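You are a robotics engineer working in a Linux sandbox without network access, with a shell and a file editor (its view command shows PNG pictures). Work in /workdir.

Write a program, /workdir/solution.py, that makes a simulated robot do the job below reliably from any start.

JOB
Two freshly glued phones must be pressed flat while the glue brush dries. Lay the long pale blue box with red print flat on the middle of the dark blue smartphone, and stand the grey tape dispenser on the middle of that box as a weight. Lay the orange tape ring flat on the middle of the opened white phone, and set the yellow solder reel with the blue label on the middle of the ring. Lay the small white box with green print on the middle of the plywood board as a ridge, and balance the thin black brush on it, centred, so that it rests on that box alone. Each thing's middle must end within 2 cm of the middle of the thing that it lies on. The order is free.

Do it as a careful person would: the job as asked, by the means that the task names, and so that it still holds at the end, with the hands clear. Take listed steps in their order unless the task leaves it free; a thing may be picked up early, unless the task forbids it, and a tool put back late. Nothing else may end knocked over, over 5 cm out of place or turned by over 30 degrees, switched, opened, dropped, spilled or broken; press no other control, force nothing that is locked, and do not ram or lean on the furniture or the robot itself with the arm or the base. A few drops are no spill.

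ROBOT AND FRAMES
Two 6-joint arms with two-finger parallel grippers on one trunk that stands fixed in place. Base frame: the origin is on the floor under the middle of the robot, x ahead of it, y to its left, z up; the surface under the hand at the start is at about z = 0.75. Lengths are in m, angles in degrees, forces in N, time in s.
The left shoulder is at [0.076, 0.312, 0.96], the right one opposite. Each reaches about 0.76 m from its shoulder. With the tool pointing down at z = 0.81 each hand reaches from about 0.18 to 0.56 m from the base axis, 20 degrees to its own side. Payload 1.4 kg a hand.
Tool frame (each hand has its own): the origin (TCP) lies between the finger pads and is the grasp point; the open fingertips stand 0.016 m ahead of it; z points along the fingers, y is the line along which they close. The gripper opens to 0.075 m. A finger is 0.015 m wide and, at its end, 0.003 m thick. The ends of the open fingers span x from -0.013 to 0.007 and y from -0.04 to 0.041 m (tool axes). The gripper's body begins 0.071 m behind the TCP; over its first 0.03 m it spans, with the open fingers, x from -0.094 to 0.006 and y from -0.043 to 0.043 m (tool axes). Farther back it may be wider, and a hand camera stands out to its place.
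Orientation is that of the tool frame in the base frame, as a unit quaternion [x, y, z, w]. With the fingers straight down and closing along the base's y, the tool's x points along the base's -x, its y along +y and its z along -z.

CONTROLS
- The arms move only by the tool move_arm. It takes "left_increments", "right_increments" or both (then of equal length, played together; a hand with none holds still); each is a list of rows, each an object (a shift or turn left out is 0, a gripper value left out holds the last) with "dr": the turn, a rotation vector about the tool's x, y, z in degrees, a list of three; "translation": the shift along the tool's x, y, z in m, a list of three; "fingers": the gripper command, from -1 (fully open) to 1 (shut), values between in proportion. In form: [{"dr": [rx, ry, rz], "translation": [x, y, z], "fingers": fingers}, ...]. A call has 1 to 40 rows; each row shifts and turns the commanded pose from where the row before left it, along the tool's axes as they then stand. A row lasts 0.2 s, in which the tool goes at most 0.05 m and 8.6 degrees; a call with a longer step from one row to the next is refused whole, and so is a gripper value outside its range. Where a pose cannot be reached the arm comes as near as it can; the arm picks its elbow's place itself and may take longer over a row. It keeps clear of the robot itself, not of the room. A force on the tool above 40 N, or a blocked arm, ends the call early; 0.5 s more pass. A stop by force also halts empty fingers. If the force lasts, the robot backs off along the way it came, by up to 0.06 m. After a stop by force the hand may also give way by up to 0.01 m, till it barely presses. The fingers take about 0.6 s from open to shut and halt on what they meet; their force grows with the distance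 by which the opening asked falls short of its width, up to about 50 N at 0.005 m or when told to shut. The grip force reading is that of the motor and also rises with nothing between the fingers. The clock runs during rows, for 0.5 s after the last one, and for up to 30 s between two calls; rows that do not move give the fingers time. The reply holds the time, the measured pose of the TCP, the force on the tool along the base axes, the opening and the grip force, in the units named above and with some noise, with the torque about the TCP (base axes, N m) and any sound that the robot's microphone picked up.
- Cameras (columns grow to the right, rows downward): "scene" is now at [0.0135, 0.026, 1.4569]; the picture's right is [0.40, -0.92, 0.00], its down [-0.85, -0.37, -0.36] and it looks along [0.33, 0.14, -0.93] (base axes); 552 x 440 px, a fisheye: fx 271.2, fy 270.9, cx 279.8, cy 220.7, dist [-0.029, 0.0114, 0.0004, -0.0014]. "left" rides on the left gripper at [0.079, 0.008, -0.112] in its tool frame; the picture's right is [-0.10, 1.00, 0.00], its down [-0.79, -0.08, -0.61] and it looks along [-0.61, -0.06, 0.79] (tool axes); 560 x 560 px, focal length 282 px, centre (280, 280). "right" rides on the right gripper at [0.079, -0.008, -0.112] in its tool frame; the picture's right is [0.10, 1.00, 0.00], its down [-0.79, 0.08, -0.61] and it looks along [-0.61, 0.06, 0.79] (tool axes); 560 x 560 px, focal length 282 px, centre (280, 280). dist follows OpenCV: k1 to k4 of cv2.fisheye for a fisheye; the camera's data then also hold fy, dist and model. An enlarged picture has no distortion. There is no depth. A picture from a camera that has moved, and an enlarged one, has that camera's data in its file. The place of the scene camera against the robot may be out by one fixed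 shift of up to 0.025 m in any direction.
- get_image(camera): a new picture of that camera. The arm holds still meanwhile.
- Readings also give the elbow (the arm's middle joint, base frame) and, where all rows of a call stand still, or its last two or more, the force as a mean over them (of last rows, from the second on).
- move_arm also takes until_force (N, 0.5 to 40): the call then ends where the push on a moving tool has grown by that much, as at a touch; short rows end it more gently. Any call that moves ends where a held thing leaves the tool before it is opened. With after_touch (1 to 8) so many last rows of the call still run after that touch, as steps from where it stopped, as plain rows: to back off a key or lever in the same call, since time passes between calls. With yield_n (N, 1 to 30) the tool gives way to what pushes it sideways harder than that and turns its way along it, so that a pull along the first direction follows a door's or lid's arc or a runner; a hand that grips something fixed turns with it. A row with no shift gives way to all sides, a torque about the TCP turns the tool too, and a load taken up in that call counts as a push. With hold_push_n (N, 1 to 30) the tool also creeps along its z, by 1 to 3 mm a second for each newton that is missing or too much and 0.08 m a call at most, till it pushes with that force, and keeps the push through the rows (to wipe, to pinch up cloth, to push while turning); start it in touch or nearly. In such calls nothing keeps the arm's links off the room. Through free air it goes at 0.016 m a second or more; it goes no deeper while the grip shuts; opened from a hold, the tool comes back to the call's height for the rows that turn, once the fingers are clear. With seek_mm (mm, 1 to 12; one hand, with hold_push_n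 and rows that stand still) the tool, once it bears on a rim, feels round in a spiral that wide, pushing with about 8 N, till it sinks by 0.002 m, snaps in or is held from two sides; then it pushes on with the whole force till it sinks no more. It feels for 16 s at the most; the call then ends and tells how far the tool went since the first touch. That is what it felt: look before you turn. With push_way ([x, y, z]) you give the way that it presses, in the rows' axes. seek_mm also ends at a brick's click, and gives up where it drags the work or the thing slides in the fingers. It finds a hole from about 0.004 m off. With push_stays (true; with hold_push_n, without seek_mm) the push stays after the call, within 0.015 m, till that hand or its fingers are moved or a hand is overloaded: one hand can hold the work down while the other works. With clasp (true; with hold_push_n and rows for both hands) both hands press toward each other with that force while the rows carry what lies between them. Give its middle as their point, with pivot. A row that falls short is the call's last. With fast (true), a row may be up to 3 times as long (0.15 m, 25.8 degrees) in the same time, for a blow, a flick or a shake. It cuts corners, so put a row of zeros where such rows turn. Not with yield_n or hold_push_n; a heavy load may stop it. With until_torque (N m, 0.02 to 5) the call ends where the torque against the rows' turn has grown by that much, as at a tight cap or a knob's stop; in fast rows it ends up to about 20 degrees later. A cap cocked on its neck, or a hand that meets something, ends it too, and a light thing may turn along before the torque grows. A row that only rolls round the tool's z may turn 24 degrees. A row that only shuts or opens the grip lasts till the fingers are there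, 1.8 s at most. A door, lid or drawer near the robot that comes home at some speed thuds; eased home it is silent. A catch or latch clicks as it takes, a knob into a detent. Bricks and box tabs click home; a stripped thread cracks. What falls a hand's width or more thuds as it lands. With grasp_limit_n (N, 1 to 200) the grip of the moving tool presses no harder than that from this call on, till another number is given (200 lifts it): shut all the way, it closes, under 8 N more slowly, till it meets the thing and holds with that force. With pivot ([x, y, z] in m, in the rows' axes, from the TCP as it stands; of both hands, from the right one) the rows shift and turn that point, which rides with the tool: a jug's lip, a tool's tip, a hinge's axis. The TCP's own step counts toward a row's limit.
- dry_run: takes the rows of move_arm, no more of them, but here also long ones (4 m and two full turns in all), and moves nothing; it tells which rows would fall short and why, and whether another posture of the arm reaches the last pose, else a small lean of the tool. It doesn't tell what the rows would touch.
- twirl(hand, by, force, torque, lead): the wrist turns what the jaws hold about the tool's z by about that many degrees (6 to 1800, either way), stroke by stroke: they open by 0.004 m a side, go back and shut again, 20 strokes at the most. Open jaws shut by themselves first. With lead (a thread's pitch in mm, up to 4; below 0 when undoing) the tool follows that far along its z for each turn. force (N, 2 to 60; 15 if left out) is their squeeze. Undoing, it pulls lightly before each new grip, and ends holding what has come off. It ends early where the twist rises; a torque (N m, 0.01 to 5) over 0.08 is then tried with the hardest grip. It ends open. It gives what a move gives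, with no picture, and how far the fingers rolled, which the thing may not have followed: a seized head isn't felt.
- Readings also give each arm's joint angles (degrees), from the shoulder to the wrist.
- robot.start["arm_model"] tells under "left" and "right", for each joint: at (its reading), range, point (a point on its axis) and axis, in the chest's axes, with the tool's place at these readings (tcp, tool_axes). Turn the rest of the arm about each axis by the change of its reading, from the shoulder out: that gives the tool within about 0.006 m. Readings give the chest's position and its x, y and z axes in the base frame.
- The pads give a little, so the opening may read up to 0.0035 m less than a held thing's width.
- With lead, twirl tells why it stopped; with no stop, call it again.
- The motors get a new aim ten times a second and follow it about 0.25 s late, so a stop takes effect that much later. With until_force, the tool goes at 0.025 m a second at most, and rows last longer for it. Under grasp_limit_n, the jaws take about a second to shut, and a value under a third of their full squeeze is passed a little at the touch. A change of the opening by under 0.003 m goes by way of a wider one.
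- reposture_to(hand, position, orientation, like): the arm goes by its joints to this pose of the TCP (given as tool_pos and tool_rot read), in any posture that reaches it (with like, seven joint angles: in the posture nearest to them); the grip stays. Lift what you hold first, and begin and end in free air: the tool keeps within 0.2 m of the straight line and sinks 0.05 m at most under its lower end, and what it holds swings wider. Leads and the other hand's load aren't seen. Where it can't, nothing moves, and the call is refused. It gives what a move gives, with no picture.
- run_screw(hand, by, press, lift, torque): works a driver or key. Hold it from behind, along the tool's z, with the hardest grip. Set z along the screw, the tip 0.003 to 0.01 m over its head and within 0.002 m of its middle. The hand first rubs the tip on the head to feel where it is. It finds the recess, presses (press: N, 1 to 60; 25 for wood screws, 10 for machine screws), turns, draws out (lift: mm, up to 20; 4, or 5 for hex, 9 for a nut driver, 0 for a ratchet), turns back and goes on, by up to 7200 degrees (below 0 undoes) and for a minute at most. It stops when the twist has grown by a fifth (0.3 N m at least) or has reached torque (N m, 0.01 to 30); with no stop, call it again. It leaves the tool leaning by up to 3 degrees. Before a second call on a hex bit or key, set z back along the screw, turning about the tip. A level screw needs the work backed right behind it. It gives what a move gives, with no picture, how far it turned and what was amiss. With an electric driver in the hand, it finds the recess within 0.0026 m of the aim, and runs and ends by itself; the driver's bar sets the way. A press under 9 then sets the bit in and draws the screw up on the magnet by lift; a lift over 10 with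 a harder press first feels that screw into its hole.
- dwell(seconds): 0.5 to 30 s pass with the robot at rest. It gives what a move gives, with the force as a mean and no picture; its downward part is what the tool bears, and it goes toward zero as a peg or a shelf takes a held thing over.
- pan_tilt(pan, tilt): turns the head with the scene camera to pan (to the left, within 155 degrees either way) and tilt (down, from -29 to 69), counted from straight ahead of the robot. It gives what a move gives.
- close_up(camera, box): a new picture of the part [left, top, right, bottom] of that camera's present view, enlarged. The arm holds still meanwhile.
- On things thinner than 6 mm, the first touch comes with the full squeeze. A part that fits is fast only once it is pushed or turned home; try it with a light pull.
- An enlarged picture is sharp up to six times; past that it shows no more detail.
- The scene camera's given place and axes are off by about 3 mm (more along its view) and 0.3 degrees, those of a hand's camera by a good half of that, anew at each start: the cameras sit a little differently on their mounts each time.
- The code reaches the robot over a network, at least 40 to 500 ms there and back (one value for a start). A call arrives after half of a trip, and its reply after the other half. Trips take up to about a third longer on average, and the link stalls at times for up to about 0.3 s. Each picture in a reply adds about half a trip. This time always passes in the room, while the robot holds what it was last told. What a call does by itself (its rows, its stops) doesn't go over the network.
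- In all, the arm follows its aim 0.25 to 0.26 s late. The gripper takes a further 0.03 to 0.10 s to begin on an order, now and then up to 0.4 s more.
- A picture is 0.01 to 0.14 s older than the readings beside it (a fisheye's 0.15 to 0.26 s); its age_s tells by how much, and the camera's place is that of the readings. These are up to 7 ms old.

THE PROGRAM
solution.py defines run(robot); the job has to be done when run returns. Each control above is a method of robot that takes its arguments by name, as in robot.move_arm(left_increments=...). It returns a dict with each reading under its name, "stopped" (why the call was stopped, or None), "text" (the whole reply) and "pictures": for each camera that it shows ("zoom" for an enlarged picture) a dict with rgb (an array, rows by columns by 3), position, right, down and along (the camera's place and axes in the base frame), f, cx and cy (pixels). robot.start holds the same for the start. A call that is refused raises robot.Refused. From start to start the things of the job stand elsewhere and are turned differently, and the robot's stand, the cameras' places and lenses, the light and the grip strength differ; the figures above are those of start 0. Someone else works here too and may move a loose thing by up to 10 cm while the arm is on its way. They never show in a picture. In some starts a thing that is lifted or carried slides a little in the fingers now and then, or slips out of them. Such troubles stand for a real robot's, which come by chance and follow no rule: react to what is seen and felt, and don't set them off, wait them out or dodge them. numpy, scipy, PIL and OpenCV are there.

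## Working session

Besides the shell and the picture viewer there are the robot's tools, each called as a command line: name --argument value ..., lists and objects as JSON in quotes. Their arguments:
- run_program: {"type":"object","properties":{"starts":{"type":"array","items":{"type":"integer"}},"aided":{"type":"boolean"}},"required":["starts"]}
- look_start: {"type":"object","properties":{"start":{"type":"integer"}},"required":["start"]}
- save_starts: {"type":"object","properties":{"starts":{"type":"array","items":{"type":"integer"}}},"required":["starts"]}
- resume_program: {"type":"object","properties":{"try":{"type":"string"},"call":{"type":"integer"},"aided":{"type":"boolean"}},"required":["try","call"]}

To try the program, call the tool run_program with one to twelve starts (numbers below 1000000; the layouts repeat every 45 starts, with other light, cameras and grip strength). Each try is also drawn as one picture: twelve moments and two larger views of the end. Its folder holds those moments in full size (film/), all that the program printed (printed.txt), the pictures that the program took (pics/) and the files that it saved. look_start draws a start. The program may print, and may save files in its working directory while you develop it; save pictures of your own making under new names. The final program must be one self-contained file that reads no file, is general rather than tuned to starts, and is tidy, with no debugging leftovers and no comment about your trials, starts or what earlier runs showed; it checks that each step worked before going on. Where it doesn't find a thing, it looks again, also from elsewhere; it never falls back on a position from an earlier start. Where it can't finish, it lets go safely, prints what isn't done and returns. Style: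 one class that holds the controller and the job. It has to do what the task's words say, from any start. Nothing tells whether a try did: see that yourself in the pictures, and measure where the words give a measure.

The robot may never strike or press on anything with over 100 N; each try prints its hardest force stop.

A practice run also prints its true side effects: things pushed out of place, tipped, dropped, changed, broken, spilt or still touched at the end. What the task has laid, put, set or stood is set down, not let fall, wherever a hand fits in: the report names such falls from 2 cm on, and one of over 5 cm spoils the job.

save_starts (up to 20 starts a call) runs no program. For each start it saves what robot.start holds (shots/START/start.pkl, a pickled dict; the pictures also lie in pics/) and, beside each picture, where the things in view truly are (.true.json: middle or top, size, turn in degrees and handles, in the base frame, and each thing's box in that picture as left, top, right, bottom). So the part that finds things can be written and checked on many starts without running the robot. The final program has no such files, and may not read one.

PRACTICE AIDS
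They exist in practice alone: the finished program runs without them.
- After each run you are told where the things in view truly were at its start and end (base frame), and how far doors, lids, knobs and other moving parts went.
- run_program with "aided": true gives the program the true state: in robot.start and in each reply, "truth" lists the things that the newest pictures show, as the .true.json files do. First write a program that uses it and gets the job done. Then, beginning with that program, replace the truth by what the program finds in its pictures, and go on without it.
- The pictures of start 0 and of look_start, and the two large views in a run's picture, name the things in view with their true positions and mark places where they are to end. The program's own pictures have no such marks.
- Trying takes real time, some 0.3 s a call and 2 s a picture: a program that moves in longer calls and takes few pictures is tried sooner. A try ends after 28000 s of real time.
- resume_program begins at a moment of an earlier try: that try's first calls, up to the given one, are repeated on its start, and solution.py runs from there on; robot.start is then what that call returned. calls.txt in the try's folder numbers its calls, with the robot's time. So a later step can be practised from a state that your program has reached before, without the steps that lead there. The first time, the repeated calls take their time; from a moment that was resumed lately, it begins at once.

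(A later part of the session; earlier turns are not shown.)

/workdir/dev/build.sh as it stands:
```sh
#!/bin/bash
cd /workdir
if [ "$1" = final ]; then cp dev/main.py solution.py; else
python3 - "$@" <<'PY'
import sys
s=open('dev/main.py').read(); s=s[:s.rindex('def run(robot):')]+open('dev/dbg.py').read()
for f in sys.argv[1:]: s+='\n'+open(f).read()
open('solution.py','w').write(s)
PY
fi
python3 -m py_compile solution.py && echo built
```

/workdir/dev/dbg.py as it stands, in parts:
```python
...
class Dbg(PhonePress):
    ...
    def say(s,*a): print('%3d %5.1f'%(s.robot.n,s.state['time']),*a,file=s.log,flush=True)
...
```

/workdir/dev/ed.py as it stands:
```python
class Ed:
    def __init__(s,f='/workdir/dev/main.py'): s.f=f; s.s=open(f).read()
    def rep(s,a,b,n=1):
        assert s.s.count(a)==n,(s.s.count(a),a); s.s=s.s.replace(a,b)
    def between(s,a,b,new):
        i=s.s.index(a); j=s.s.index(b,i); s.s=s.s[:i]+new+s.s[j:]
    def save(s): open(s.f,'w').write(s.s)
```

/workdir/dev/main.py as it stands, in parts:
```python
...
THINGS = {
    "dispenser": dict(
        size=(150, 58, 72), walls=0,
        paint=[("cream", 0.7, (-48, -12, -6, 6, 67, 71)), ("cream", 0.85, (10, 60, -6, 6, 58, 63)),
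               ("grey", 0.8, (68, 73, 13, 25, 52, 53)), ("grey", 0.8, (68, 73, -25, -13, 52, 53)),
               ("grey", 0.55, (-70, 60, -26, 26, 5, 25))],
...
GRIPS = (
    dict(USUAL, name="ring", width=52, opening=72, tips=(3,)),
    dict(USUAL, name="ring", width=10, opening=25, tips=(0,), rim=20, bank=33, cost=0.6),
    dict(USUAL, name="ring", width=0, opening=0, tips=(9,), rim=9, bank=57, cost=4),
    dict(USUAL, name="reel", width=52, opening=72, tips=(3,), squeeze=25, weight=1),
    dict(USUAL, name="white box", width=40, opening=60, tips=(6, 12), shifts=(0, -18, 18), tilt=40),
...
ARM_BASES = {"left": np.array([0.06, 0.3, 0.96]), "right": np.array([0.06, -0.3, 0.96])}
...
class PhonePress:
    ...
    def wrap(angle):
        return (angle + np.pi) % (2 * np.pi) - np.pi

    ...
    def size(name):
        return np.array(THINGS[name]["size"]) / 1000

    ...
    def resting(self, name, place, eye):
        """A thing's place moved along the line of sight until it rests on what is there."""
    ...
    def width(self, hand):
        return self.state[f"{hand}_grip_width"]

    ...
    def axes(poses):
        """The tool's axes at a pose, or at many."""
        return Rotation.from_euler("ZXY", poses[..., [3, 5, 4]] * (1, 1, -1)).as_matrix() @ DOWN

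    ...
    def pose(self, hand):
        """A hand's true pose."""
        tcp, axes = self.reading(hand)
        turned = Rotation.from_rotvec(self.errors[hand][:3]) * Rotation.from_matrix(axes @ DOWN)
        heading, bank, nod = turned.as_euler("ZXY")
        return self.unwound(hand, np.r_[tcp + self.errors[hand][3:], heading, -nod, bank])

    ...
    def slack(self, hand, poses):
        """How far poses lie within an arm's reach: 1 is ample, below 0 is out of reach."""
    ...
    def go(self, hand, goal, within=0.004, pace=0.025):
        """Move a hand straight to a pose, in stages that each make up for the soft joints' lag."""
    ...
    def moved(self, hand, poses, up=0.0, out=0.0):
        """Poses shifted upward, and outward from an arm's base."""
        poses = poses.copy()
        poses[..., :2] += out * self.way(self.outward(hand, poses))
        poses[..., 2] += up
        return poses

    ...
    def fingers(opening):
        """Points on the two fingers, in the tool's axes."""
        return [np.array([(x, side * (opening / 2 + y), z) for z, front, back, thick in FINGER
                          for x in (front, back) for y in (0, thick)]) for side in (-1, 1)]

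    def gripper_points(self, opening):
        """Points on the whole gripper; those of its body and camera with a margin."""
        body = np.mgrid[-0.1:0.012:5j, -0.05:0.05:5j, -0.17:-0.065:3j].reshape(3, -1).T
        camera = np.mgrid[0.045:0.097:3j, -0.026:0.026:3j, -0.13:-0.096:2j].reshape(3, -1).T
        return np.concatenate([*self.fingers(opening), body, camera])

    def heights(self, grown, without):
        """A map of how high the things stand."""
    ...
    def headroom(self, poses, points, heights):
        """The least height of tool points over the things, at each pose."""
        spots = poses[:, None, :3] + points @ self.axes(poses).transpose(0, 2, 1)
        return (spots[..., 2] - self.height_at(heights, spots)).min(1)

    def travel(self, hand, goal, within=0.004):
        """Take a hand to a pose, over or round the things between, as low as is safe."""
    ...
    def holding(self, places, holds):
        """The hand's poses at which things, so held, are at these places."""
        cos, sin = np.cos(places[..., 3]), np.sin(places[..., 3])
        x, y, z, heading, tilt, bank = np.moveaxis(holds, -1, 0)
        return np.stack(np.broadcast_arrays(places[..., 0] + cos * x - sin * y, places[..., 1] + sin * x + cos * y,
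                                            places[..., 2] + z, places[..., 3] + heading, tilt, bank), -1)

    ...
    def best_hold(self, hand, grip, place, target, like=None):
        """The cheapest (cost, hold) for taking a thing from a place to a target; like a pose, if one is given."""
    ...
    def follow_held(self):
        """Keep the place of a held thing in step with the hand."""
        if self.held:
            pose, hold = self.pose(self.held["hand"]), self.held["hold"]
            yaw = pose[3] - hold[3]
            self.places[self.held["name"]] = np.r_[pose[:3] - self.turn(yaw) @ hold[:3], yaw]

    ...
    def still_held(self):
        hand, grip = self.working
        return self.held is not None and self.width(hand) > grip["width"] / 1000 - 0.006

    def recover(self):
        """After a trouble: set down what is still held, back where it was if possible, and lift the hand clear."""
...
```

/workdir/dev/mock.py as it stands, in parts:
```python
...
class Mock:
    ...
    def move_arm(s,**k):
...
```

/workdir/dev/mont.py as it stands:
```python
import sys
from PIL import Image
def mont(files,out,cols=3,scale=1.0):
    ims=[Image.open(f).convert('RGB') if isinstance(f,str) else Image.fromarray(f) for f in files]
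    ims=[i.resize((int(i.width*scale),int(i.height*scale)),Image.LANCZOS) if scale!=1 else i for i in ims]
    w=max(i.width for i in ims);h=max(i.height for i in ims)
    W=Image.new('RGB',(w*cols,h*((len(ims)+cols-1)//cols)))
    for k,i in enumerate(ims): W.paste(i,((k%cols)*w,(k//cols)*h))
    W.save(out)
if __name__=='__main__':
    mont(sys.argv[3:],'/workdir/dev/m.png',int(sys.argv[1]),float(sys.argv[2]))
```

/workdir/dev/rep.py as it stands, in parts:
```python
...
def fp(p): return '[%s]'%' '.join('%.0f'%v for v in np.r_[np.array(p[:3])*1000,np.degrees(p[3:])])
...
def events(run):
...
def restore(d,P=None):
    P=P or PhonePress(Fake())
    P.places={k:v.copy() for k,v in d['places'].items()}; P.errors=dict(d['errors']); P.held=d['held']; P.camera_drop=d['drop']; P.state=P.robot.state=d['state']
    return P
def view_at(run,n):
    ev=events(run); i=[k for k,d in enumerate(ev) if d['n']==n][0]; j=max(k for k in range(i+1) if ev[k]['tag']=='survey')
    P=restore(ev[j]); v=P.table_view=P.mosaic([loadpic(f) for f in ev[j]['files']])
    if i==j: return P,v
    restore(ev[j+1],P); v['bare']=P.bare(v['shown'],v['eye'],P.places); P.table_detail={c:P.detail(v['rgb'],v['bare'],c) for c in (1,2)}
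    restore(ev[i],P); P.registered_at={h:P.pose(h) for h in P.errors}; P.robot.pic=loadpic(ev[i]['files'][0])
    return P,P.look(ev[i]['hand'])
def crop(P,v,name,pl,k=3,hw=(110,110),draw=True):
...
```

```bash
cd /workdir/dev && grep -h -B1 -E "fingers 0 |press" ../runs/0{17,18,19,20}*/dbg.txt | grep " go " | sed -E 's/.*\[([-0-9]+) ([-0-9]+) ([0-9]+) .*off \[([-0-9]+) ([-0-9]+) ([-0-9]+).*/\3 \6/' | awk '$1<783{c[$2+0]++} END{for(k in c) print k,c[k]}' | sort -n | tr '\n' ';'; python3 - <<'E'
from ed import Ed
e=Ed()
e.rep('name="ring", width=10, opening=25,','name="ring", width=10, opening=28,')
e.between('''        body = np.mgrid''','''    def heights(''','''        body = np.mgrid[-0.1:0.012:8j, -0.05:0.05:7j, -0.17:-0.065:2j].reshape(3, -1).T
        camera = np.mgrid[-0.024:0.024:6j, -0.028:0.028:5j, -0.014:0.016:2j].reshape(3, -1).T
        camera = Rotation.from_euler("y", -CAMERA_LEAN).apply(camera) + CAMERA
        return np.concatenate([*self.fingers(opening), body, camera])

''')
e.rep('''WIDEST = 0.075
''','''CAMERA, CAMERA_LEAN = np.array([0.079, 0, -0.112]), np.radians(37.5)
WIDEST = 0.075
''')
e.rep('''        self.follow_held()
        if self.state["stopped"]:
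''','''        self.follow_held()
        if self.held and self.width(hand) < self.held["grip"]["width"] / 1000 - 0.006:
            name, self.held = self.held["name"], None
            self.places[name] = self.resting(name, self.places[name], self.places[name][:3] + (0, 0, 1))
            raise RuntimeError(f"the {name} has left the fingers")
        if self.state["stopped"]:
''')
e.between('''    def still_held(self):''','''    def recover(''','')
e.rep("            if self.still_held():\n","            if self.held:\n")
e.rep("        if self.still_held():\n","        if self.held:\n")
e.rep('''                self.go(hand, self.moved(hand, pose, 0.001 if grip["tips"][0] else 0.003), 0.002, 0.012)
                return hold
            self.travel(hand, above, 0.002)
        raise RuntimeError(f"the {hand} hand does not come to rest over the {name}")
''','''                break
            self.travel(hand, above, 0.002)
        else:
            raise RuntimeError(f"the {hand} hand does not come to rest over the {name}")
        self.tried.append(pose)
        low = self.moved(hand, pose, 0.001 if grip["tips"][0] else 0.003)
        self.go(hand, low, 0.002, 0.012)
        if self.pose(hand)[2] > low[2] + 0.005:
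            raise RuntimeError(f"the {hand} hand meets something on its way down to the {name}")
        return hold
''')
e.rep('''        if like is not None:
''','''        for pose in self.tried:
            costs += 0.4 * (np.abs(self.wrap(poses - pose)) < (0.025, 0.025, 0.025, 0.12, 0.12, 0.12)).all(1)
        if like is not None:
''')
e.rep('''        self.working = None
        self.held = None
''','''        self.working = None
        self.tried = []
        self.held = None
''')
e.save()
E
python3 -c "
from main import *
print(Rotation.from_euler('y',-CAMERA_LEAN).apply([[0,0,1],[1,0,0]]))"
timeout 560 python3 mock.py "[0,6,8,16,25,32,34,38,40,41]" | cut -c1-260
```

```text
-4 1;-3 4;-2 10;-1 37;0 35;1 20;2 2;6 1;16 1;[[-0.60876143  0.          0.79335334]
 [ 0.79335334  0.          0.60876143]]
0 HOOK [745 93 775 -66 45 43]|rig l45 RIM31 3.9|rel r25 0.0|whx r15 0.3|brh r15 0.1|blx l25 0.6|dir l35 0.5 w0.5 
6 rig l45 RIM31 4.1|rel r15 0.0|whx l30 0.2|brh r15 0.5|blx l15 0.5|dir l25 0.4 w0.4 
8 rig>SPOT l45 RIM23 2.1|rig r30 0.1|rel r35 0.2|whx r15 0.4|brh r15 0.1|blx l35 0.9|dir l40 0.4 w0.5 
16 rig l45 RIM23 2.2|rel r20 0.0|whx l15 0.1|brh r15 0.4|blx l15 0.6|dir l15 0.4 w0.5 
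25 rig>SPOT l45 RIM17 1.7|rig r30 0.1|rel r35 0.2|whx r15 0.4|brh r15 0.1|blx l30 1.8|dir l40 0.4 w0.5 
32 rig l45 RIM19 1.9|rel r15 0.0|whx r15 0.3|brh r15 0.1|blx l15 0.4|dir l25 0.4 w0.5 
34 rig l45 RIM27 2.6|rel r15 0.0|whx r15 0.4|brh r15 0.2|blx r40 0.5|dir l25 0.4 w0.5 
38 rig>SPOT l45 RIM13 1.5|rig r30 0.1|rel r35 0.2|whx r15 0.5|brh r15 0.1|blx l25 2.1|dir l35 0.2 w0.3 
40 rig r45 RIM9 1.3|rel r35 0.2|whx r15 0.4|brh r15 0.1|blx l35 0.8|dir l40 0.4 w0.5 
41 rig r45 RIM23 2.2|rel r40 0.3|whx r25 0.4|brh r25 0.2|blx l30 0.8|dir l35 0.5 w0.2 
```

```bash
cd /workdir/dev && sed -i 's/low\[2\] + 0.005:/low[2] + 0.004:/' main.py && grep -h "plan blue box" ../runs/020_start160/dbg.txt ../runs/020_start173/dbg.txt | cut -c1-100; cat > t9.py <<'E'
from rep import *
for run,n,pose in (('020_start160',241,[479,246,772,270,35,0]),('020_start173',None,None)):
    ev=[d for d in events(run) if d['tag']=='look' and (d['n']==n or n is None and 239<d['n']<248)]
    P=restore(ev[-1]); g=[g for g in GRIPS if g['name']=='blue box'][0]
    def room(p): return P.headroom(p[None],P.gripper_points(.07)[32+8:],P.heights(.002,'blue box'))*1000
    if pose: p=np.r_[np.array(pose[:3])/1000,np.radians(pose[3:])]; print('old',room(p), fp(P.places['dispenser']))
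    for h in ARM_BASES:
        c,hold=P.best_hold(h,g,P.places['blue box'],'smartphone'); p=P.holding(P.places['blue box'],hold); print(run,h,c,fp(p),room(p),P.slack(h,p[None]))
E
python3 t9.py
```

```text
231 318.3   plan blue box  smartphone 1.63 left [479 246 772 270 35 0]
231 318.3   plan blue box  smartphone 2.99 right [479 190 771 90 45 0]
236 328.1   plan blue box  smartphone 1.60 left [479 246 772 270 35 0]
241 334.2   plan blue box  smartphone 1.60 left [479 246 772 270 35 0]
271 376.7   plan blue box  smartphone 1.56 left [468 242 772 273 35 0]
271 376.7   plan blue box  smartphone 2.51 right [471 186 771 93 45 0]
276 390.6   plan blue box  smartphone 1.56 left [468 242 772 273 35 0]
279 394.6   plan blue box  smartphone 1.56 left [468 242 772 273 35 0]
239 294.9   plan blue box  smartphone 2.20 left [442 237 772 90 30 0]
243 301.9   plan blue box  smartphone 2.26 left [442 237 772 90 30 0]
246 305.5   plan blue box  smartphone 2.25 left [442 237 772 90 30 0]
old [-12.27] [505 342 750 -0]
020_start160 left 1.853023906256114 [479 245 772 270 30 0] [-1.44] [2.36]
020_start160 right 3.0578606991433492 [479 190 771 90 45 0] [9.71] [0.43]
020_start173 left 2.2622157332085724 [442 237 772 90 30 0] [51.56] [0.56]
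020_start173 right inf [442 273 769 90 -30 0] [13.65] [-14.84]
```

```bash
cd /workdir/dev && python3 - <<'E'
from ed import Ed
e=Ed()
e.rep('-0.014:0.016:2j]','-0.014:0.024:2j]')
e.rep('upper = np.concatenate(THINGS[name]["lines"]) / 1000','upper = np.concatenate(THINGS[name]["lines"]) / 1000 + (0, 0, 0.005)')
e.save()
E
python3 t9.py; (timeout 550 python3 mock.py "range(0,45,2)" > /tmp/a.txt &  timeout 550 python3 mock.py "range(1,45,2)" > /tmp/b.txt; wait); cat /tmp/a.txt /tmp/b.txt | sort -n | cut -c1-200
```

```text
old [-21.67] [505 342 750 -0]
020_start160 left 2.2880082103442505 [479 214 772 90 30 0] [48.49] [0.51]
020_start160 right 3.0578606991433492 [479 190 771 90 45 0] [8.67] [0.43]
020_start173 left 2.2622157332085724 [442 237 772 90 30 0] [48.49] [0.56]
020_start173 right inf [442 273 769 90 -30 0] [8.65] [-14.84]
0 HOOK [745 93 775 -66 45 43]|rig l45 RIM31 3.9|rel r25 0.0|whx r15 0.3|brh r15 0.1|blx l25 0.6|dir l35 0.5 w0.5 
1 rig r40 0.3|rel r25 0.0|whx l25 0.2|brh r15 0.4|blx l20 0.7|dir l30 0.4 w0.1 
2 rig r45 0.7|rel r25 0.0|whx r15 0.5|brh r15 0.0|blx l30 0.5|dir l35 0.6 w0.3 
3 rig l45 0.5|rel r25 0.1|whx l25 0.2|brh r15 0.4|blx l15 0.7|dir l25 0.3 w-0.0 
4 rig l30 0.1|rel r20 0.0|whx r15 0.3|brh r15 0.2|blx l15 0.6|dir l15 0.4 w0.5 
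5 rig l45 0.5|rel r25 0.0|whx r15 0.3|brh r15 0.1|blx l20 0.7|dir l30 0.4 w0.4 
6 rig l45 RIM31 4.1|rel r15 0.0|whx l30 0.2|brh r15 0.5|blx l15 0.5|dir l25 0.4 w0.4 
7 rig l45 0.5|rel r25 0.0|whx r15 0.3|brh r15 0.1|blx l25 0.5|dir l35 0.5 w0.3 
8 rig>SPOT l45 RIM21 2.1|rig r30 0.1|rel r35 0.2|whx r15 0.4|brh r15 0.1|blx l35 0.9|dir l40 0.4 w0.5 
9 rig l45 0.5|rel r25 0.0|whx l20 0.1|brh r15 0.5|blx l25 0.6|dir l35 0.5 w0.2 
10 rig l45 0.5|rel r25 0.0|whx r15 0.4|brh r15 0.1|blx l25 0.7|dir l35 0.5 w0.2 
11 rig l35 0.2|rel r20 0.0|whx l25 0.2|brh r15 0.4|blx l15 0.6|dir l15 0.4 w0.5 
12 rig l40 0.3|rel r25 0.1|whx r15 0.3|brh r20 0.1|blx l20 0.9|dir l30 0.4 w0.5 
13 rig r35 0.2|rel r15 0.0|whx r15 0.4|brh r15 0.1|blx l15 0.3|dir l25 0.4 w0.4 
14 rig l35 0.2|rel r15 0.0|whx l20 0.1|brh r15 0.4|blx l15 0.7|dir l15 0.4 w0.1 
15 rig l30 0.1|rel r20 0.0|whx l15 0.1|brh r15 0.5|blx l15 0.6|dir l15 0.4 w0.5 
16 rig l45 RIM23 2.2|rel r20 0.0|whx l15 0.1|brh r15 0.4|blx l15 0.6|dir l15 0.4 w0.5 
17 rig l40 0.3|rel r25 0.1|whx r15 0.4|brh r15 0.1|blx l25 0.7|dir l30 0.6 w0.5 
18 rig r45 0.7|rel r25 0.0|whx r15 0.4|brh r15 0.1|blx l25 0.6|dir l35 0.4 w0.0 
19 rig l35 0.2|rel r15 0.0|whx l25 0.2|brh r15 0.3|blx l15 0.4|dir l15 0.4 w0.4 
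20 rig l45 0.5|rel r15 0.0|whx l25 0.1|brh r15 0.5|blx l15 0.4|dir l25 0.4 w0.4 
21 rig l45 0.5|rel r25 0.0|whx r15 0.3|brh r15 0.1|blx l25 1.0|dir l35 0.5 w0.5 
22 rig l45 0.5|rel r25 0.1|whx r15 0.3|brh r15 0.1|blx l25 0.6|dir l30 0.6 w0.5 
23 rig r40 0.3|rel r15 0.0|whx l40 0.4|brh r15 0.5|blx l15 0.4|dir l25 0.4 w0.4 
24 rig>SPOT l45 RIM15 1.6|rig r35 0.2|rel r35 0.2|whx r15 0.4|brh r15 0.1|blx l25 2.2|dir l35 0.2 w-0.3 
25 rig>SPOT l45 RIM17 1.7|rig r30 0.1|rel r35 0.2|whx r15 0.4|brh r15 0.1|blx l30 2.5|dir l35 0.3 w0.3 
26 rig l40 0.3|rel r25 0.1|whx r15 0.3|brh r15 0.1|blx l15 0.7|dir l25 0.3 w0.0 
27 rig l35 0.2|rel r15 0.0|whx r15 0.4|brh r15 0.1|blx l15 0.5|dir l15 0.4 w0.5 
28 rig r35 0.2|rel r15 0.0|whx r15 0.4|brh r15 0.1|blx l15 0.4|dir l25 0.4 w0.5 
29 rig l45 0.5|rel r25 0.0|whx l15 0.1|brh r15 0.5|blx l25 0.6|dir l35 0.5 w0.5 
30 rig l40 0.3|rel r25 0.1|whx l15 0.1|brh r30 1.4|blx l20 0.8|dir l30 0.5 w0.5 
31 rig l30 0.1|rel r20 0.0|whx l20 0.1|brh r15 0.5|blx l15 0.6|dir l15 0.4 w0.5 
32 rig l45 RIM19 1.9|rel r15 0.0|whx r15 0.3|brh r15 0.1|blx l15 0.4|dir l25 0.4 w0.4 
33 rig l40 0.3|rel r25 0.1|whx r15 0.3|brh r15 0.1|blx l25 0.6|dir l30 0.6 w0.5 
34 rig l45 RIM27 2.6|rel r15 0.0|whx r15 0.4|brh r15 0.2|blx r40 0.5|dir l25 0.4 w0.5 
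35 rig l45 RIM25 2.4|rel r20 0.0|whx l30 0.2|brh r15 0.4|blx l15 0.6|dir l15 0.4 w0.5 
36 rig r45 RIM21 2.0|rel r25 0.0|whx r15 0.4|brh r15 0.1|blx l30 0.7|dir l35 0.6 w0.5 
37 rig l45 0.5|rel r25 0.0|whx l30 0.2|brh r15 0.5|blx l20 1.1|dir l30 0.3 w0.0 
38 rig>SPOT l45 RIM13 1.5|rig r30 0.1|rel r35 0.2|whx r15 0.5|brh r15 0.1|blx l25 2.1|dir l35 0.2 w0.2 
39 rig>SPOT l45 RIM-27 2.7|rig r35 0.2|rel r35 0.2|whx r20 0.4|brh r15 0.1|blx l30 1.0|dir l35 0.3 w0.5 
40 rig r45 RIM9 1.3|rel r35 0.2|whx r15 0.4|brh r15 0.1|blx l35 0.8|dir l40 0.4 w0.5 
41 rig r45 RIM23 2.2|rel r40 0.3|whx r25 0.4|brh r25 0.2|blx l30 0.8|dir l35 0.5 w0.2 
42 rig l30 0.1|rel r20 0.0|whx r15 0.3|brh r15 0.1|blx l15 0.5|dir l15 0.4 w0.5 
43 rig r40 0.3|rel r15 0.0|whx r15 0.4|brh r15 0.1|blx l15 0.4|dir l25 0.4 w0.4 
44 rig l45 RIM29 3.4|rel r15 0.0|whx l30 0.2|brh r15 0.5|blx l15 0.5|dir l15 0.4 w0.5 
```

```bash
cd /workdir && cat > dev/x_slip.py <<'E'
class X(Dbg):
    dropped=(); goal=None
    def travel(s,hand,goal,*a):
        if s.held and s.held['name'] not in s.dropped:
            s.rng=getattr(s,'rng',None) or np.random.default_rng(int(abs(s.robot.start['left_tool_pos'][0])*1e4))
            s.goal=goal; s.left=s.rng.uniform(0.0,0.85)*np.linalg.norm((goal-s.pose(hand))[:2])
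        try: super().travel(hand,goal,*a)
        finally: s.goal=None
    def command(s,hand,rows,**kw):
        if s.goal is not None and s.held:
            p=s.pose(hand); q=p[:3].copy(); R=s.axes(p)
            for k,r in enumerate(rows):
                q+=R@np.array(r['translation']); R=R@Rotation.from_rotvec(np.radians(r['dr'])).as_matrix()
                if np.linalg.norm((q-s.goal[:3])[:2])<s.left+.002:
                    name=s.held['name']; s.dropped+=(name,)
                    rows=rows[:k+1]+[{'fingers':-1.0},{}]
                    s.state=s.robot.move_arm(**{hand+'_increments':rows}); s.follow_held(); s.held=None
                    s.say('DROPPED',name,fp(s.places[name]))
                    s.places[name]=s.resting(name,s.places[name],s.places[name][:3]+(0,0,1))
                    raise RuntimeError('dropped '+name)
        super().command(hand,rows,**kw)
    def survey(s,t):
        super().survey(t)
        if s.dropped:
            t=s.robot.truth[s.dropped[-1]]; s.say('   LIES',s.dropped[-1],t['centre'],t['yaw'],t.get('tilt'),fp(s.places[s.dropped[-1]]) if s.dropped[-1] in s.places else None)
def run(robot): X(robot).run()
E
dev/build.sh dev/x_slip.py
```

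```text
built
```

run_program --starts '[181,184,187,192,205,216]' --aided true

```text
start 181: the program ran to its end; ended at 544 s after 377 calls; force stops 0; side effects: none; picture: runs/021_start181/film.png
truly, at the start (base frame, m): blue cable box middle [0.436, 0.276, 0.762], turned 90.0 degrees; blue smartphone middle [0.56, 0.117, 0.754], turned 180.0 degrees; tape dispenser middle [0.399, 0.404, 0.786], turned -180.0 degrees; heat tape roll middle [0.649, -0.092, 0.756], turned -88.0 degrees; opened white phone middle [0.58, -0.1, 0.753], turned 90.0 degrees; solder reel middle [0.63, -0.231, 0.763], turned 90.0 degrees; small white cable box middle [0.44, -0.097, 0.765], turned 90.0 degrees; plywood work board middle [0.358, 0.034, 0.754], turned -4.0 degrees; black board brush middle [0.478, -0.29, 0.758], turned 180.0 degrees; red screwdriver middle [0.4, 0.511, 0.756], turned 90.0 degrees; phone battery middle [0.58, -0.128, 0.754], turned 91.0 degrees; tweezers leg middle [0.323, -0.45, 0.754], turned to -0.0 degrees (shut 0.0, open 5.0); steel tweezers middle [0.317, -0.44, 0.754], turned 90.0 degrees; pale phone mid-frame middle [0.42, -0.45, 0.753], turned 90.0 degrees
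truly, at the end (base frame, m): blue cable box middle [0.556, 0.119, 0.771], turned 110.0 degrees; blue smartphone middle [0.56, 0.117, 0.754], turned -180.0 degrees; tape dispenser middle [0.552, 0.117, 0.819], turned 108.0 degrees; heat tape roll middle [0.588, -0.096, 0.762], turned -80.0 degrees; opened white phone middle [0.58, -0.1, 0.753], turned 90.0 degrees; solder reel middle [0.59, -0.098, 0.781], turned 89.0 degrees; small white cable box middle [0.353, 0.034, 0.774], turned 116.0 degrees; plywood work board middle [0.358, 0.034, 0.754], turned -4.0 degrees; black board brush middle [0.355, 0.035, 0.797], turned -63.0 degrees; steel tweezers middle [0.317, -0.44, 0.754], turned 90.0 degrees; tweezers leg middle [0.323, -0.45, 0.754], turned to -0.0 degrees (shut 0.0, open 5.0); red screwdriver middle [0.4, 0.511, 0.756], turned 90.0 degrees; pale phone mid-frame middle [0.42, -0.45, 0.753], turned 90.0 degrees
truly, parts that move: tweezers leg turns from 0 (shut) to 5 (open) degrees: -0 at the start, -0 to -0 on the way, -0 at the end; near board screw turns from 0 (shut) to 360 (open) degrees: 0 at the start, 0 to 0 on the way, 0 at the end; far board screw turns from 0 (shut) to 360 (open) degrees: 0 at the start, 0 to 0 on the way, 0 at the end; phone louder key slides from 0 (shut) to 1 (open) mm: -0 at the start, -0 to -0 on the way, -0 at the end; phone quieter key slides from 0 (shut) to 1 (open) mm: -0 at the start, -0 to -0 on the way, -0 at the end; phone power key slides from 0 (shut) to 1 (open) mm: -0 at the start, -0 to -0 on the way, -0 at the end
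Trouble: dropped ring.
Trouble: dropped reel.
Trouble: dropped white box.
Trouble: dropped brush.
Trouble: dropped blue box.
Trouble: dropped dispenser.
The job is done.

start 184: the program ran to its end; ended at 475 s after 327 calls; force stops 0; side effects: none; picture: runs/021_start184/film.png
truly, at the start (base frame, m): blue cable box middle [0.42, 0.248, 0.762], turned 90.0 degrees; blue smartphone middle [0.51, 0.168, 0.754], turned -180.0 degrees; tape dispenser middle [0.374, 0.38, 0.786], turned -180.0 degrees; heat tape roll middle [0.615, 0.14, 0.756], turned -126.0 degrees; opened white phone middle [0.53, -0.05, 0.753], turned 90.0 degrees; solder reel middle [0.58, -0.181, 0.763], turned 90.0 degrees; small white cable box middle [0.453, -0.186, 0.765], turned 90.0 degrees; plywood work board middle [0.311, 0.053, 0.754], turned -12.0 degrees; black board brush middle [0.376, -0.298, 0.758], turned -180.0 degrees; phone battery middle [0.53, -0.078, 0.754], turned 92.0 degrees; tweezers leg middle [0.273, -0.4, 0.754], turned to -0.0 degrees (shut 0.0, open 5.0); steel tweezers middle [0.267, -0.39, 0.754], turned 90.0 degrees; pale phone mid-frame middle [0.37, -0.4, 0.753], turned 90.0 degrees; red screwdriver middle [0.35, 0.561, 0.756], turned 90.0 degrees; dark phone mid-frame middle [0.64, 0.295, 0.753], turned 82.0 degrees; iron stand middle [0.733, -0.053, 0.792], turned 90.0 degrees
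truly, at the end (base frame, m): blue cable box middle [0.514, 0.17, 0.771], turned 91.0 degrees; blue smartphone middle [0.51, 0.167, 0.754], turned -180.0 degrees; tape dispenser middle [0.512, 0.178, 0.819], turned 91.0 degrees; heat tape roll middle [0.532, -0.051, 0.762], turned -134.0 degrees; opened white phone middle [0.53, -0.05, 0.753], turned 90.0 degrees; solder reel middle [0.536, -0.052, 0.781], turned 85.0 degrees; small white cable box middle [0.311, 0.053, 0.774], turned 118.0 degrees; plywood work board middle [0.311, 0.053, 0.754], turned -12.0 degrees; black board brush middle [0.348, -0.031, 0.765], turned -119.0 degrees; steel tweezers middle [0.267, -0.39, 0.754], turned 90.0 degrees; tweezers leg middle [0.273, -0.4, 0.754], turned to -0.0 degrees (shut 0.0, open 5.0); pale phone mid-frame middle [0.37, -0.4, 0.753], turned 90.0 degrees; red screwdriver middle [0.35, 0.561, 0.756], turned 90.0 degrees; white adaptor box middle [0.515, -0.5, 0.78], turned 86.0 degrees; red glue box middle [0.625, 0.51, 0.81], turned 95.0 degrees; white tool cup middle [0.625, -0.498, 0.803], turned 160.0 degrees
truly, parts that move: tweezers leg turns from 0 (shut) to 5 (open) degrees: -0 at the start, -0 to -0 on the way, -0 at the end; phone power key slides from 0 (shut) to 1 (open) mm: -0 at the start, -0 to -0 on the way, -0 at the end; near board screw turns from 0 (shut) to 360 (open) degrees: 0 at the start, 0 to 0 on the way, 0 at the end; far board screw turns from 0 (shut) to 360 (open) degrees: 0 at the start, 0 to 0 on the way, 0 at the end; phone quieter key slides from 0 (shut) to 1 (open) mm: -0 at the start, -0 to -0 on the way, -0 at the end; phone louder key slides from 0 (shut) to 1 (open) mm: -0 at the start, -0 to -0 on the way, -0 at the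 end
Trouble: dropped ring.
Trouble: dropped reel.
Trouble: dropped white box.
Trouble: -1.0133333333333332 is not a number from -1 to 1.
Trouble: dropped brush.
Trouble: the right arm stopped: stopped in row 6 (right hand): the arm was blocked (forearm on something outside); the commanded pose is now the measured one.
Trouble: dropped blue box.
Trouble: the right arm stopped: stopped in row 6 (right hand): the arm was blocked (forearm on something outside); the commanded pose is now the measured one.
Trouble: dropped dispenser.
Trouble: the right arm stopped: stopped in row 6 (right hand): the arm was blocked (hand on something outside); the commanded pose is now the measured one.
Not done: the brush is not on the middle of the white box.

start 187: the program ran to its end; ended at 896 s after 510 calls; force stops 0; side effects: none; picture: runs/021_start187/film.png
truly, at the start (base frame, m): blue cable box middle [0.344, 0.158, 0.762], turned 90.0 degrees; blue smartphone middle [0.56, 0.117, 0.754], turned 180.0 degrees; tape dispenser middle [0.472, 0.245, 0.786], turned -180.0 degrees; heat tape roll middle [0.673, 0.097, 0.756], turned 94.0 degrees; opened white phone middle [0.58, -0.1, 0.753], turned 90.0 degrees; solder reel middle [0.63, -0.231, 0.763], turned 90.0 degrees; small white cable box middle [0.48, -0.179, 0.765], turned 90.0 degrees; plywood work board middle [0.327, -0.07, 0.754], turned -88.0 degrees; black board brush middle [0.521, -0.319, 0.758], turned 180.0 degrees; phone battery middle [0.58, -0.128, 0.754], turned 91.0 degrees; steel tweezers middle [0.317, -0.44, 0.754], turned 90.0 degrees; tweezers leg middle [0.323, -0.45, 0.754], turned to -0.0 degrees (shut 0.0, open 5.0); red screwdriver middle [0.4, 0.511, 0.756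], turned 90.0 degrees; pale phone mid-frame middle [0.42, -0.45, 0.753], turned 90.0 degrees
truly, at the end (base frame, m): blue cable box middle [0.557, 0.122, 0.771], turned 90.0 degrees; blue smartphone middle [0.56, 0.117, 0.754], turned -180.0 degrees; tape dispenser middle [0.536, 0.169, 0.819], turned 121.0 degrees; heat tape roll middle [0.577, -0.099, 0.762], turned 78.0 degrees; opened white phone middle [0.569, -0.103, 0.753], turned 87.0 degrees; solder reel middle [0.583, -0.101, 0.781], turned 46.0 degrees; small white cable box middle [0.325, -0.07, 0.774], turned 62.0 degrees; plywood work board middle [0.327, -0.07, 0.754], turned -88.0 degrees; black board brush middle [0.327, -0.069, 0.797], turned -118.0 degrees; steel tweezers middle [0.317, -0.44, 0.754], turned 90.0 degrees; tweezers leg middle [0.323, -0.45, 0.754], turned to -0.0 degrees (shut 0.0, open 5.0); red screwdriver middle [0.4, 0.511, 0.756], turned 90.0 degrees; pale phone mid-frame middle [0.42, -0.45, 0.753], turned 90.0 degrees; white adaptor box middle [0.565, -0.55, 0.78], turned 86.0 degrees
truly, parts that move: tweezers leg turns from 0 (shut) to 5 (open) degrees: -0 at the start, -0 to -0 on the way, -0 at the end; near board screw turns from 0 (shut) to 360 (open) degrees: 0 at the start, 0 to 0 on the way, 0 at the end; phone louder key slides from 0 (shut) to 1 (open) mm: -0 at the start, -0 to -0 on the way, -0 at the end; far board screw turns from 0 (shut) to 360 (open) degrees: 0 at the start, 0 to 0 on the way, 0 at the end; phone quieter key slides from 0 (shut) to 1 (open) mm: -0 at the start, -0 to -0 on the way, -0 at the end; phone power key slides from 0 (shut) to 1 (open) mm: -0 at the start, -0 to -0 on the way, -0 at the end
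Trouble: dropped ring.
Trouble: -1.0053333333333336 is not a number from -1 to 1.
Trouble: dropped reel.
Trouble: -1.0026666666666668 is not a number from -1 to 1.
Trouble: dropped white box.
Trouble: the brush is not where it was.
Trouble: dropped brush.
Trouble: dropped blue box.
Trouble: dropped dispenser.
Trouble: the dispenser is not where it was.
Trouble: the dispenser is not where it was.
Trouble: the dispenser is not where it was.
Trouble: the dispenser is not where it was.
Trouble: the dispenser is not where it was.
Trouble: the right arm stopped: stopped in row 6 (right hand): the arm was blocked; the commanded pose is now the measured one.
Not done: the blue box is not on the middle of the smartphone; the dispenser is not on the middle of the blue box.

start 192: the program ran to its end; ended at 470 s after 368 calls; force stops 0; side effects: none; picture: runs/021_start192/film.png
truly, at the start (base frame, m): blue cable box middle [0.411, 0.391, 0.762], turned 90.0 degrees; blue smartphone middle [0.56, 0.168, 0.754], turned -180.0 degrees; tape dispenser middle [0.571, 0.362, 0.788], turned 180.0 degrees; heat tape roll middle [0.658, 0.096, 0.756], turned -147.0 degrees; opened white phone middle [0.58, -0.05, 0.753], turned 90.0 degrees; solder reel middle [0.63, -0.181, 0.763], turned 90.0 degrees; small white cable box middle [0.412, -0.159, 0.765], turned 90.0 degrees; plywood work board middle [0.45, 0.05, 0.754], turned 90.0 degrees; black board brush middle [0.412, -0.289, 0.758], turned -180.0 degrees; phone battery middle [0.58, -0.078, 0.754], turned 92.0 degrees; steel tweezers middle [0.317, -0.39, 0.754], turned 90.0 degrees; tweezers leg middle [0.323, -0.4, 0.754], turned to -0.0 degrees (shut 0.0, open 5.0); pale phone mid-frame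 middle [0.42, -0.4, 0.753], turned 90.0 degrees
truly, at the end (base frame, m): blue cable box middle [0.554, 0.158, 0.771], turned 87.0 degrees; blue smartphone middle [0.559, 0.167, 0.754], turned -180.0 degrees; tape dispenser middle [0.56, 0.169, 0.819], turned 91.0 degrees; heat tape roll middle [0.584, -0.047, 0.762], turned -130.0 degrees; opened white phone middle [0.58, -0.05, 0.753], turned 90.0 degrees; solder reel middle [0.586, -0.053, 0.781], turned 91.0 degrees; small white cable box middle [0.446, 0.045, 0.774], turned 129.0 degrees; plywood work board middle [0.45, 0.05, 0.754], turned 90.0 degrees; black board brush middle [0.446, 0.048, 0.797], turned 129.0 degrees; steel tweezers middle [0.317, -0.39, 0.754], turned 90.0 degrees; tweezers leg middle [0.323, -0.4, 0.754], turned to -0.0 degrees (shut 0.0, open 5.0); pale phone mid-frame middle [0.42, -0.4, 0.753], turned 90.0 degrees; red screwdriver middle [0.4, 0.561, 0.756], turned 90.0 degrees; white adaptor box middle [0.565, -0.5, 0.78], turned 86.0 degrees
truly, parts that move: tweezers leg turns from 0 (shut) to 5 (open) degrees: -0 at the start, -0 to -0 on the way, -0 at the end; far board screw turns from 0 (shut) to 360 (open) degrees: 0 at the start, 0 to 0 on the way, 0 at the end; phone louder key slides from 0 (shut) to 1 (open) mm: -0 at the start, -0 to -0 on the way, -0 at the end; phone quieter key slides from 0 (shut) to 1 (open) mm: -0 at the start, -0 to -0 on the way, -0 at the end; phone power key slides from 0 (shut) to 1 (open) mm: -0 at the start, -0 to -0 on the way, -0 at the end
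Trouble: dropped ring.
Trouble: -1.0026666666666668 is not a number from -1 to 1.
Trouble: dropped reel.
Trouble: dropped white box.
Trouble: dropped brush.
Trouble: dropped blue box.
Trouble: dropped dispenser.
Trouble: -1.0026666666666668 is not a number from -1 to 1.
The job is done.

start 205: the program ran to its end; ended at 865 s after 485 calls; force stops 0; side effects: none; picture: runs/021_start205/film.png
truly, at the start (base frame, m): blue cable box middle [0.48, 0.204, 0.762], turned 90.0 degrees; blue smartphone middle [0.61, 0.067, 0.754], turned 180.0 degrees; tape dispenser middle [0.505, 0.325, 0.786], turned -180.0 degrees; heat tape roll middle [0.705, 0.073, 0.756], turned -12.0 degrees; opened white phone middle [0.63, -0.15, 0.753], turned 90.0 degrees; solder reel middle [0.68, -0.281, 0.763], turned 90.0 degrees; small white cable box middle [0.382, -0.269, 0.765], turned 90.0 degrees; plywood work board middle [0.5, -0.05, 0.754], turned 90.0 degrees; black board brush middle [0.46, -0.343, 0.758], turned 180.0 degrees; red screwdriver middle [0.45, 0.461, 0.756], turned 90.0 degrees; phone battery middle [0.63, -0.178, 0.754], turned 91.0 degrees; steel tweezers middle [0.367, -0.49, 0.754], turned 90.0 degrees; tweezers leg middle [0.373, -0.5, 0.754], turned to -0.0 degrees (shut 0.0, open 5.0); pale phone mid-frame middle [0.47, -0.5, 0.753], turned 90.0 degrees
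truly, at the end (base frame, m): blue cable box middle [0.606, 0.066, 0.771], turned 15.0 degrees; blue smartphone middle [0.605, 0.066, 0.754], turned 179.0 degrees; tape dispenser middle [0.604, 0.065, 0.819], turned -176.0 degrees; opened white phone middle [0.63, -0.15, 0.753], turned 90.0 degrees; solder reel middle [0.637, -0.149, 0.781], turned 96.0 degrees; small white cable box middle [0.498, -0.05, 0.774], turned 49.0 degrees; plywood work board middle [0.499, -0.05, 0.754], turned 90.0 degrees; black board brush middle [0.493, -0.046, 0.794], turned -129.0 degrees; steel tweezers middle [0.367, -0.49, 0.754], turned 90.0 degrees; tweezers leg middle [0.373, -0.5, 0.754], turned to -0.0 degrees (shut 0.0, open 5.0); red screwdriver middle [0.45, 0.461, 0.756], turned 90.0 degrees; pale phone mid-frame middle [0.47, -0.5, 0.753], turned 90.0 degrees
truly, parts that move: tweezers leg turns from 0 (shut) to 5 (open) degrees: -0 at the start, -0 to -0 on the way, -0 at the end; far board screw turns from 0 (shut) to 360 (open) degrees: 0 at the start, 0 to 0 on the way, 0 at the end; phone louder key slides from 0 (shut) to 1 (open) mm: -0 at the start, -0 to -0 on the way, -0 at the end; phone quieter key slides from 0 (shut) to 1 (open) mm: -0 at the start, -0 to -0 on the way, -0 at the end; phone power key slides from 0 (shut) to 1 (open) mm: -0 at the start, -0 to -0 on the way, -0 at the end
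Trouble: dropped ring.
Trouble: -1.0026666666666668 is not a number from -1 to 1.
Trouble: dropped reel.
Trouble: dropped white box.
Trouble: dropped brush.
Trouble: dropped blue box.
Trouble: dropped dispenser.
Not done: the brush is not on the middle of the white box.

start 216: the program ran to its end; ended at 484 s after 326 calls; force stops 0; side effects: none; picture: runs/021_start216/film.png
truly, at the start (base frame, m): blue cable box middle [0.436, 0.234, 0.762], turned 90.0 degrees; blue smartphone middle [0.56, 0.067, 0.754], turned 180.0 degrees; tape dispenser middle [0.562, 0.229, 0.786], turned -180.0 degrees; heat tape roll middle [0.663, 0.034, 0.756], turned -163.0 degrees; opened white phone middle [0.58, -0.15, 0.753], turned 90.0 degrees; small white cable box middle [0.394, -0.297, 0.765], turned 90.0 degrees; plywood work board middle [0.332, -0.011, 0.754], turned 86.0 degrees; black board brush middle [0.489, -0.402, 0.758], turned 180.0 degrees; red screwdriver middle [0.4, 0.461, 0.756], turned 90.0 degrees; phone battery middle [0.58, -0.178, 0.754], turned 91.0 degrees; pale phone mid-frame middle [0.42, -0.5, 0.753], turned 90.0 degrees; iron stand middle [0.783, -0.153, 0.792], turned 90.0 degrees; steel parts dish middle [0.742, -0.312, 0.757], turned 90.0 degrees; red glue box middle [0.675, 0.41, 0.81], turned 95.0 degrees
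truly, at the end (base frame, m): blue cable box middle [0.436, 0.234, 0.762], turned 90.0 degrees; blue smartphone middle [0.56, 0.067, 0.754], turned 180.0 degrees; tape dispenser middle [0.562, 0.229, 0.786], turned -180.0 degrees; heat tape roll middle [0.585, -0.149, 0.762], turned -152.0 degrees; opened white phone middle [0.58, -0.15, 0.753], turned 90.0 degrees; solder reel middle [0.587, -0.148, 0.781], turned 91.0 degrees; small white cable box middle [0.329, -0.012, 0.774], turned 65.0 degrees; plywood work board middle [0.332, -0.011, 0.754], turned 86.0 degrees; black board brush middle [0.331, -0.012, 0.797], turned -115.0 degrees; steel tweezers middle [0.317, -0.49, 0.754], turned 90.0 degrees; tweezers leg middle [0.323, -0.5, 0.754], turned to -0.0 degrees (shut 0.0, open 5.0); red screwdriver middle [0.4, 0.461, 0.756], turned 90.0 degrees; pale phone mid-frame middle [0.42, -0.5, 0.753], turned 90.0 degrees
truly, parts that move: tweezers leg turns from 0 (shut) to 5 (open) degrees: -0 at the start, -0 to -0 on the way, -0 at the end; far board screw turns from 0 (shut) to 360 (open) degrees: 0 at the start, 0 to 0 on the way, 0 at the end; phone louder key slides from 0 (shut) to 1 (open) mm: -0 at the start, -0 to -0 on the way, -0 at the end; phone quieter key slides from 0 (shut) to 1 (open) mm: -0 at the start, -0 to -0 on the way, -0 at the end; phone power key slides from 0 (shut) to 1 (open) mm: -0 at the start, -0 to -0 on the way, -0 at the end
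Trouble: dropped ring.
Trouble: dropped reel.
Trouble: dropped white box.
Trouble: -1.0053333333333336 is not a number from -1 to 1.
Trouble: dropped brush.
Trouble: -1.0053333333333336 is not a number from -1 to 1.
Trouble: no hand can bring the blue box to its place.
Trouble: no hand can bring the blue box to its place.
Trouble: no hand can bring the blue box to its place.
Trouble: no hand can bring the blue box to its place.
Trouble: no hand can bring the blue box to its place.
Trouble: no hand can bring the blue box to its place.
Trouble: no hand can bring the blue box to its place.
Trouble: no hand can bring the blue box to its place.
Trouble: no hand can bring the blue box to its place.
Trouble: no hand can bring the blue box to its place.
Not done: the blue box is not on the middle of the smartphone; the dispenser is not on the middle of the blue box.
```

```bash
cd /workdir; for s in 181 184 187 192 205 216; do echo == $s; grep -E "DROPPED|LIES" runs/021_start$s/dbg.txt | cut -c10-150 | awk '/DROPPED/{print; f=1; next} f{print; f=0}'; done; grep SURVEY runs/021_start216/dbg.txt | tail -1; grep -A6 "LOOK AROUND right" runs/021_start184/dbg.txt | head -12 | cut -c1-200;  grep -B3 "text:" runs/021_start187/dbg.txt | tail -5 | cut -c1-200
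```

```text
== 181
 DROPPED ring [616 -90 789 178]
    LIES ring [0.618, -0.102, 0.763] -86.0 15 [622 -92 757 178]
 DROPPED reel [595 -197 783 0]
    LIES reel [0.6, -0.209, 0.767] 88.0 9 [594 -201 750 -3]
 DROPPED white box [372 30 781 -246]
    LIES white box [0.366, 0.018, 0.774] 112.0 0 [374 27 759 -248]
 DROPPED brush [454 -192 811 32]
    LIES brush [0.451, -0.204, 0.758] -147.0 0 [457 -196 750 34]
 DROPPED blue box [527 181 781 -236]
    LIES blue box [0.511, 0.165, 0.77] 124.0 8 [523 178 750 -234]
 DROPPED dispenser [464 342 817 -19]
    LIES dispenser [0.441, 0.322, 0.786] 160.0 0 [448 334 750 340]
== 184
 DROPPED ring [579 55 777 91]
    LIES ring [0.586, 0.068, 0.756] -128.0 0 [581 62 750 94]
 DROPPED reel [526 -220 796 1]
    LIES reel [0.548, -0.213, 0.763] 86.0 0 [530 -219 750 1]
 DROPPED white box [328 -140 771 85]
    LIES white box [0.331, -0.135, 0.765] 85.0 0 [327 -142 750 86]
 DROPPED brush [321 -32 809 92]
    LIES brush [0.348, -0.031, 0.765] -119.0 6 None
 DROPPED blue box [508 162 791 -270]
    LIES blue box [0.512, 0.171, 0.771] 91.0 0 [506 165 759 -270]
 DROPPED dispenser [515 165 817 -90]
    LIES dispenser [0.512, 0.178, 0.819] 91.0 0 [507 173 783 -89]
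== 187
 DROPPED ring [622 -8 783 270]
    LIES ring [0.63, 0.006, 0.756] 94.0 0 [624 -3 750 267]
 DROPPED reel [579 -133 792 -0]
    LIES reel [0.6, -0.13, 0.769] 95.0 0 [569 -138 769 2]
 DROPPED white box [440 -161 777 83]
    LIES white box [0.449, -0.156, 0.765] 83.0 0 [443 -163 750 83]
 DROPPED brush [379 -131 809 44]
    LIES brush [0.387, -0.127, 0.767] -133.0 0 [379 -138 759 47]
 DROPPED blue box [532 100 790 -269]
    LIES blue box [0.533, 0.109, 0.771] 91.0 0 [527 100 759 -269]
 DROPPED dispenser [545 146 830 -60]
    LIES dispenser [0.536, 0.169, 0.819] 121.0 0 [549 166 759 301]
== 192
 DROPPED ring [584 -56 796 180]
    LIES ring [0.593, -0.047, 0.763] -134.0 1 [593 -52 757 178]
 DROPPED reel [579 -51 808 1]
    LIES reel [0.586, -0.053, 0.781] 91.0 0 [571 -59 769 4]
 DROPPED white box [445 25 779 -234]
    LIES white box [0.437, 0.023, 0.774] 125.0 0 [437 18 759 -235]
 DROPPED brush [432 -146 789 -14]
    LIES brush [0.431, -0.138, 0.758] 167.0 0 [432 -145 750 -13]
 DROPPED blue box [443 249 786 -270]
    LIES blue box [0.442, 0.268, 0.762] 90.0 0 [439 264 750 91]
 DROPPED dispenser [574 174 825 -84]
    LIES dispenser [0.569, 0.191, 0.819] 98.0 0 [568 188 783 278]
== 205
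 DROPPED ring [657 55 800 183]
    LIES ring [0.675, 0.06, 0.756] -8.0 0 [662 60 750 183]
 DROPPED reel [582 -181 804 3]
    LIES reel [0.595, -0.188, 0.77] 90.0 11 [568 -192 750 -3]
 DROPPED white box [459 -79 782 57]
    LIES white box [0.472, -0.082, 0.774] 57.0 0 [461 -84 759 58]
 DROPPED brush [466 -248 816 17]
    LIES brush [0.474, -0.233, 0.755] -166.0 95 None
 DROPPED blue box [593 70 811 20]
    LIES blue box [0.606, 0.072, 0.771] 21.0 0 [592 71 759 21]
 DROPPED dispenser [591 133 837 9]
    LIES dispenser [0.585, 0.135, 0.795] -172.0 0 [584 136 759 8]
== 216
 DROPPED ring [590 -122 797 90]
    LIES ring [0.592, -0.109, 0.763] -151.0 1 [585 -114 757 90]
 DROPPED reel [537 -203 801 5]
    LIES reel [0.544, -0.2, 0.77] 96.0 10 [522 -207 750 0]
 DROPPED white box [378 -106 772 74]
    LIES white box [0.393, -0.112, 0.771] 75.0 13 [390 -119 750 76]
 DROPPED brush [335 -37 815 62]
    LIES brush [0.361, -0.053, 0.767] -142.0 0 [354 -59 759 38]
326 430.5 SURVEY drop 4 real 621 dispenser [545 225 750 1]; reel [565 -153 769 -7]; blue box [430 230 750 90]; white box [323 -17 759 65]; smartphone [552 64 750 91]; white phone [574 -154 750 91]; board [323 -17 750 86]; ring [576 -154 757 86]; brush [324 -18 789 65]
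237 319.4 LOOK AROUND right
239 323.1       text: the right forearm leant on something, up to 40 N | hardest press of base, trunk or arm so far: 39 N | stopped in row 6 (right hand): the arm was blocked (forearm on something out
239 323.1     go right [296 -598 900 -52 17 0] off [-25 101 40 10 -12 5] calls 2 slack -1.8 F [-1.8  4.2  1.6]
240 324.9       text: the right forearm leant on something, up to 8 N | hardest press of base, trunk or arm so far: 39 N
240 324.9     go right [240 -360 1000 -11 0 0] off [12 -12 -14 -1 2 -2] calls 1 slack 0.5 F [ 1.  -1.  -0.4]
240 324.9 ADVANCE blue box [415 242 750 90]
240 324.9   plan blue box  smartphone 0.54 left [415 243 772 270 15 0]
--
282 395.1 LOOK AROUND right
283 396.9       text: hardest press of base, trunk or arm so far: 39 N
284 398.6       text: the right forearm leant on something, up to 17 N | hardest press of base, trunk or arm so far: 39 N | stopped in row 6 (right hand): the arm was blocked (forearm on something out
284 398.6     go right [296 -598 900 -52 17 0] off [-15 98 42 10 -10 5] calls 2 slack -1.8 F [-0.9  2.4  0.8]
505 878.9   look left 260 246 [ 1.4  2.  -5.3] [ -7.4 -11.4  -0.9] 
507 888.7     go left [220 480 1000 29 0 0] off [1 -1 1 -0 -0 -0] calls 2 slack 0.5 F [3.9 2.7 1.9]
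507 888.7 LOOK AROUND right
509 893.1       text: the right forearm leant on something, up to 29 N | stopped in row 6 (right hand): the arm was blocked; the commanded pose is now the measured one
```

```bash
cd /workdir/dev && cat > t9.py <<'E'
from rep import *
ims=[]
for run,name in (('021_start184','brush'),('021_start205','brush'),('021_start187','dispenser'),('021_start216','dispenser')):
    d=[d for d in events(run) if d['tag']=='survey'][-1]
    P,v=view_at(run,d['n']); t=d['truth'][name]; print(t)
    ims.append(crop(P,v,name,np.r_[t['centre'][:2],t['centre'][2]-P.size(name)[2]/2,0],2.5 if name=='brush' else 1.4,(110,110) if name=='brush' else (196,196),0))
mont(ims,'m.png',2)
E
python3 t9.py
```

```text
{'name': 'black board brush', 'centre': [0.348, -0.031, 0.765], 'size': [0.14, 0.012, 0.016], 'yaw': -119.0, 'tilt': 6, 'foot_top_z': [0.75, 0.78]}
{'name': 'black board brush', 'centre': [0.493, -0.046, 0.794], 'size': [0.14, 0.012, 0.016], 'yaw': -129.0, 'tilt': 95, 'foot_top_z': [0.787, 0.802]}
{'name': 'tape dispenser', 'centre': [0.536, 0.169, 0.819], 'size': [0.15, 0.058, 0.072], 'yaw': 121.0, 'tilt': 0, 'foot_top_z': [0.782, 0.855]}
{'name': 'tape dispenser', 'centre': [0.562, 0.229, 0.786], 'size': [0.15, 0.058, 0.072], 'yaw': -180.0, 'tilt': 0, 'foot_top_z': [0.75, 0.822]}
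```

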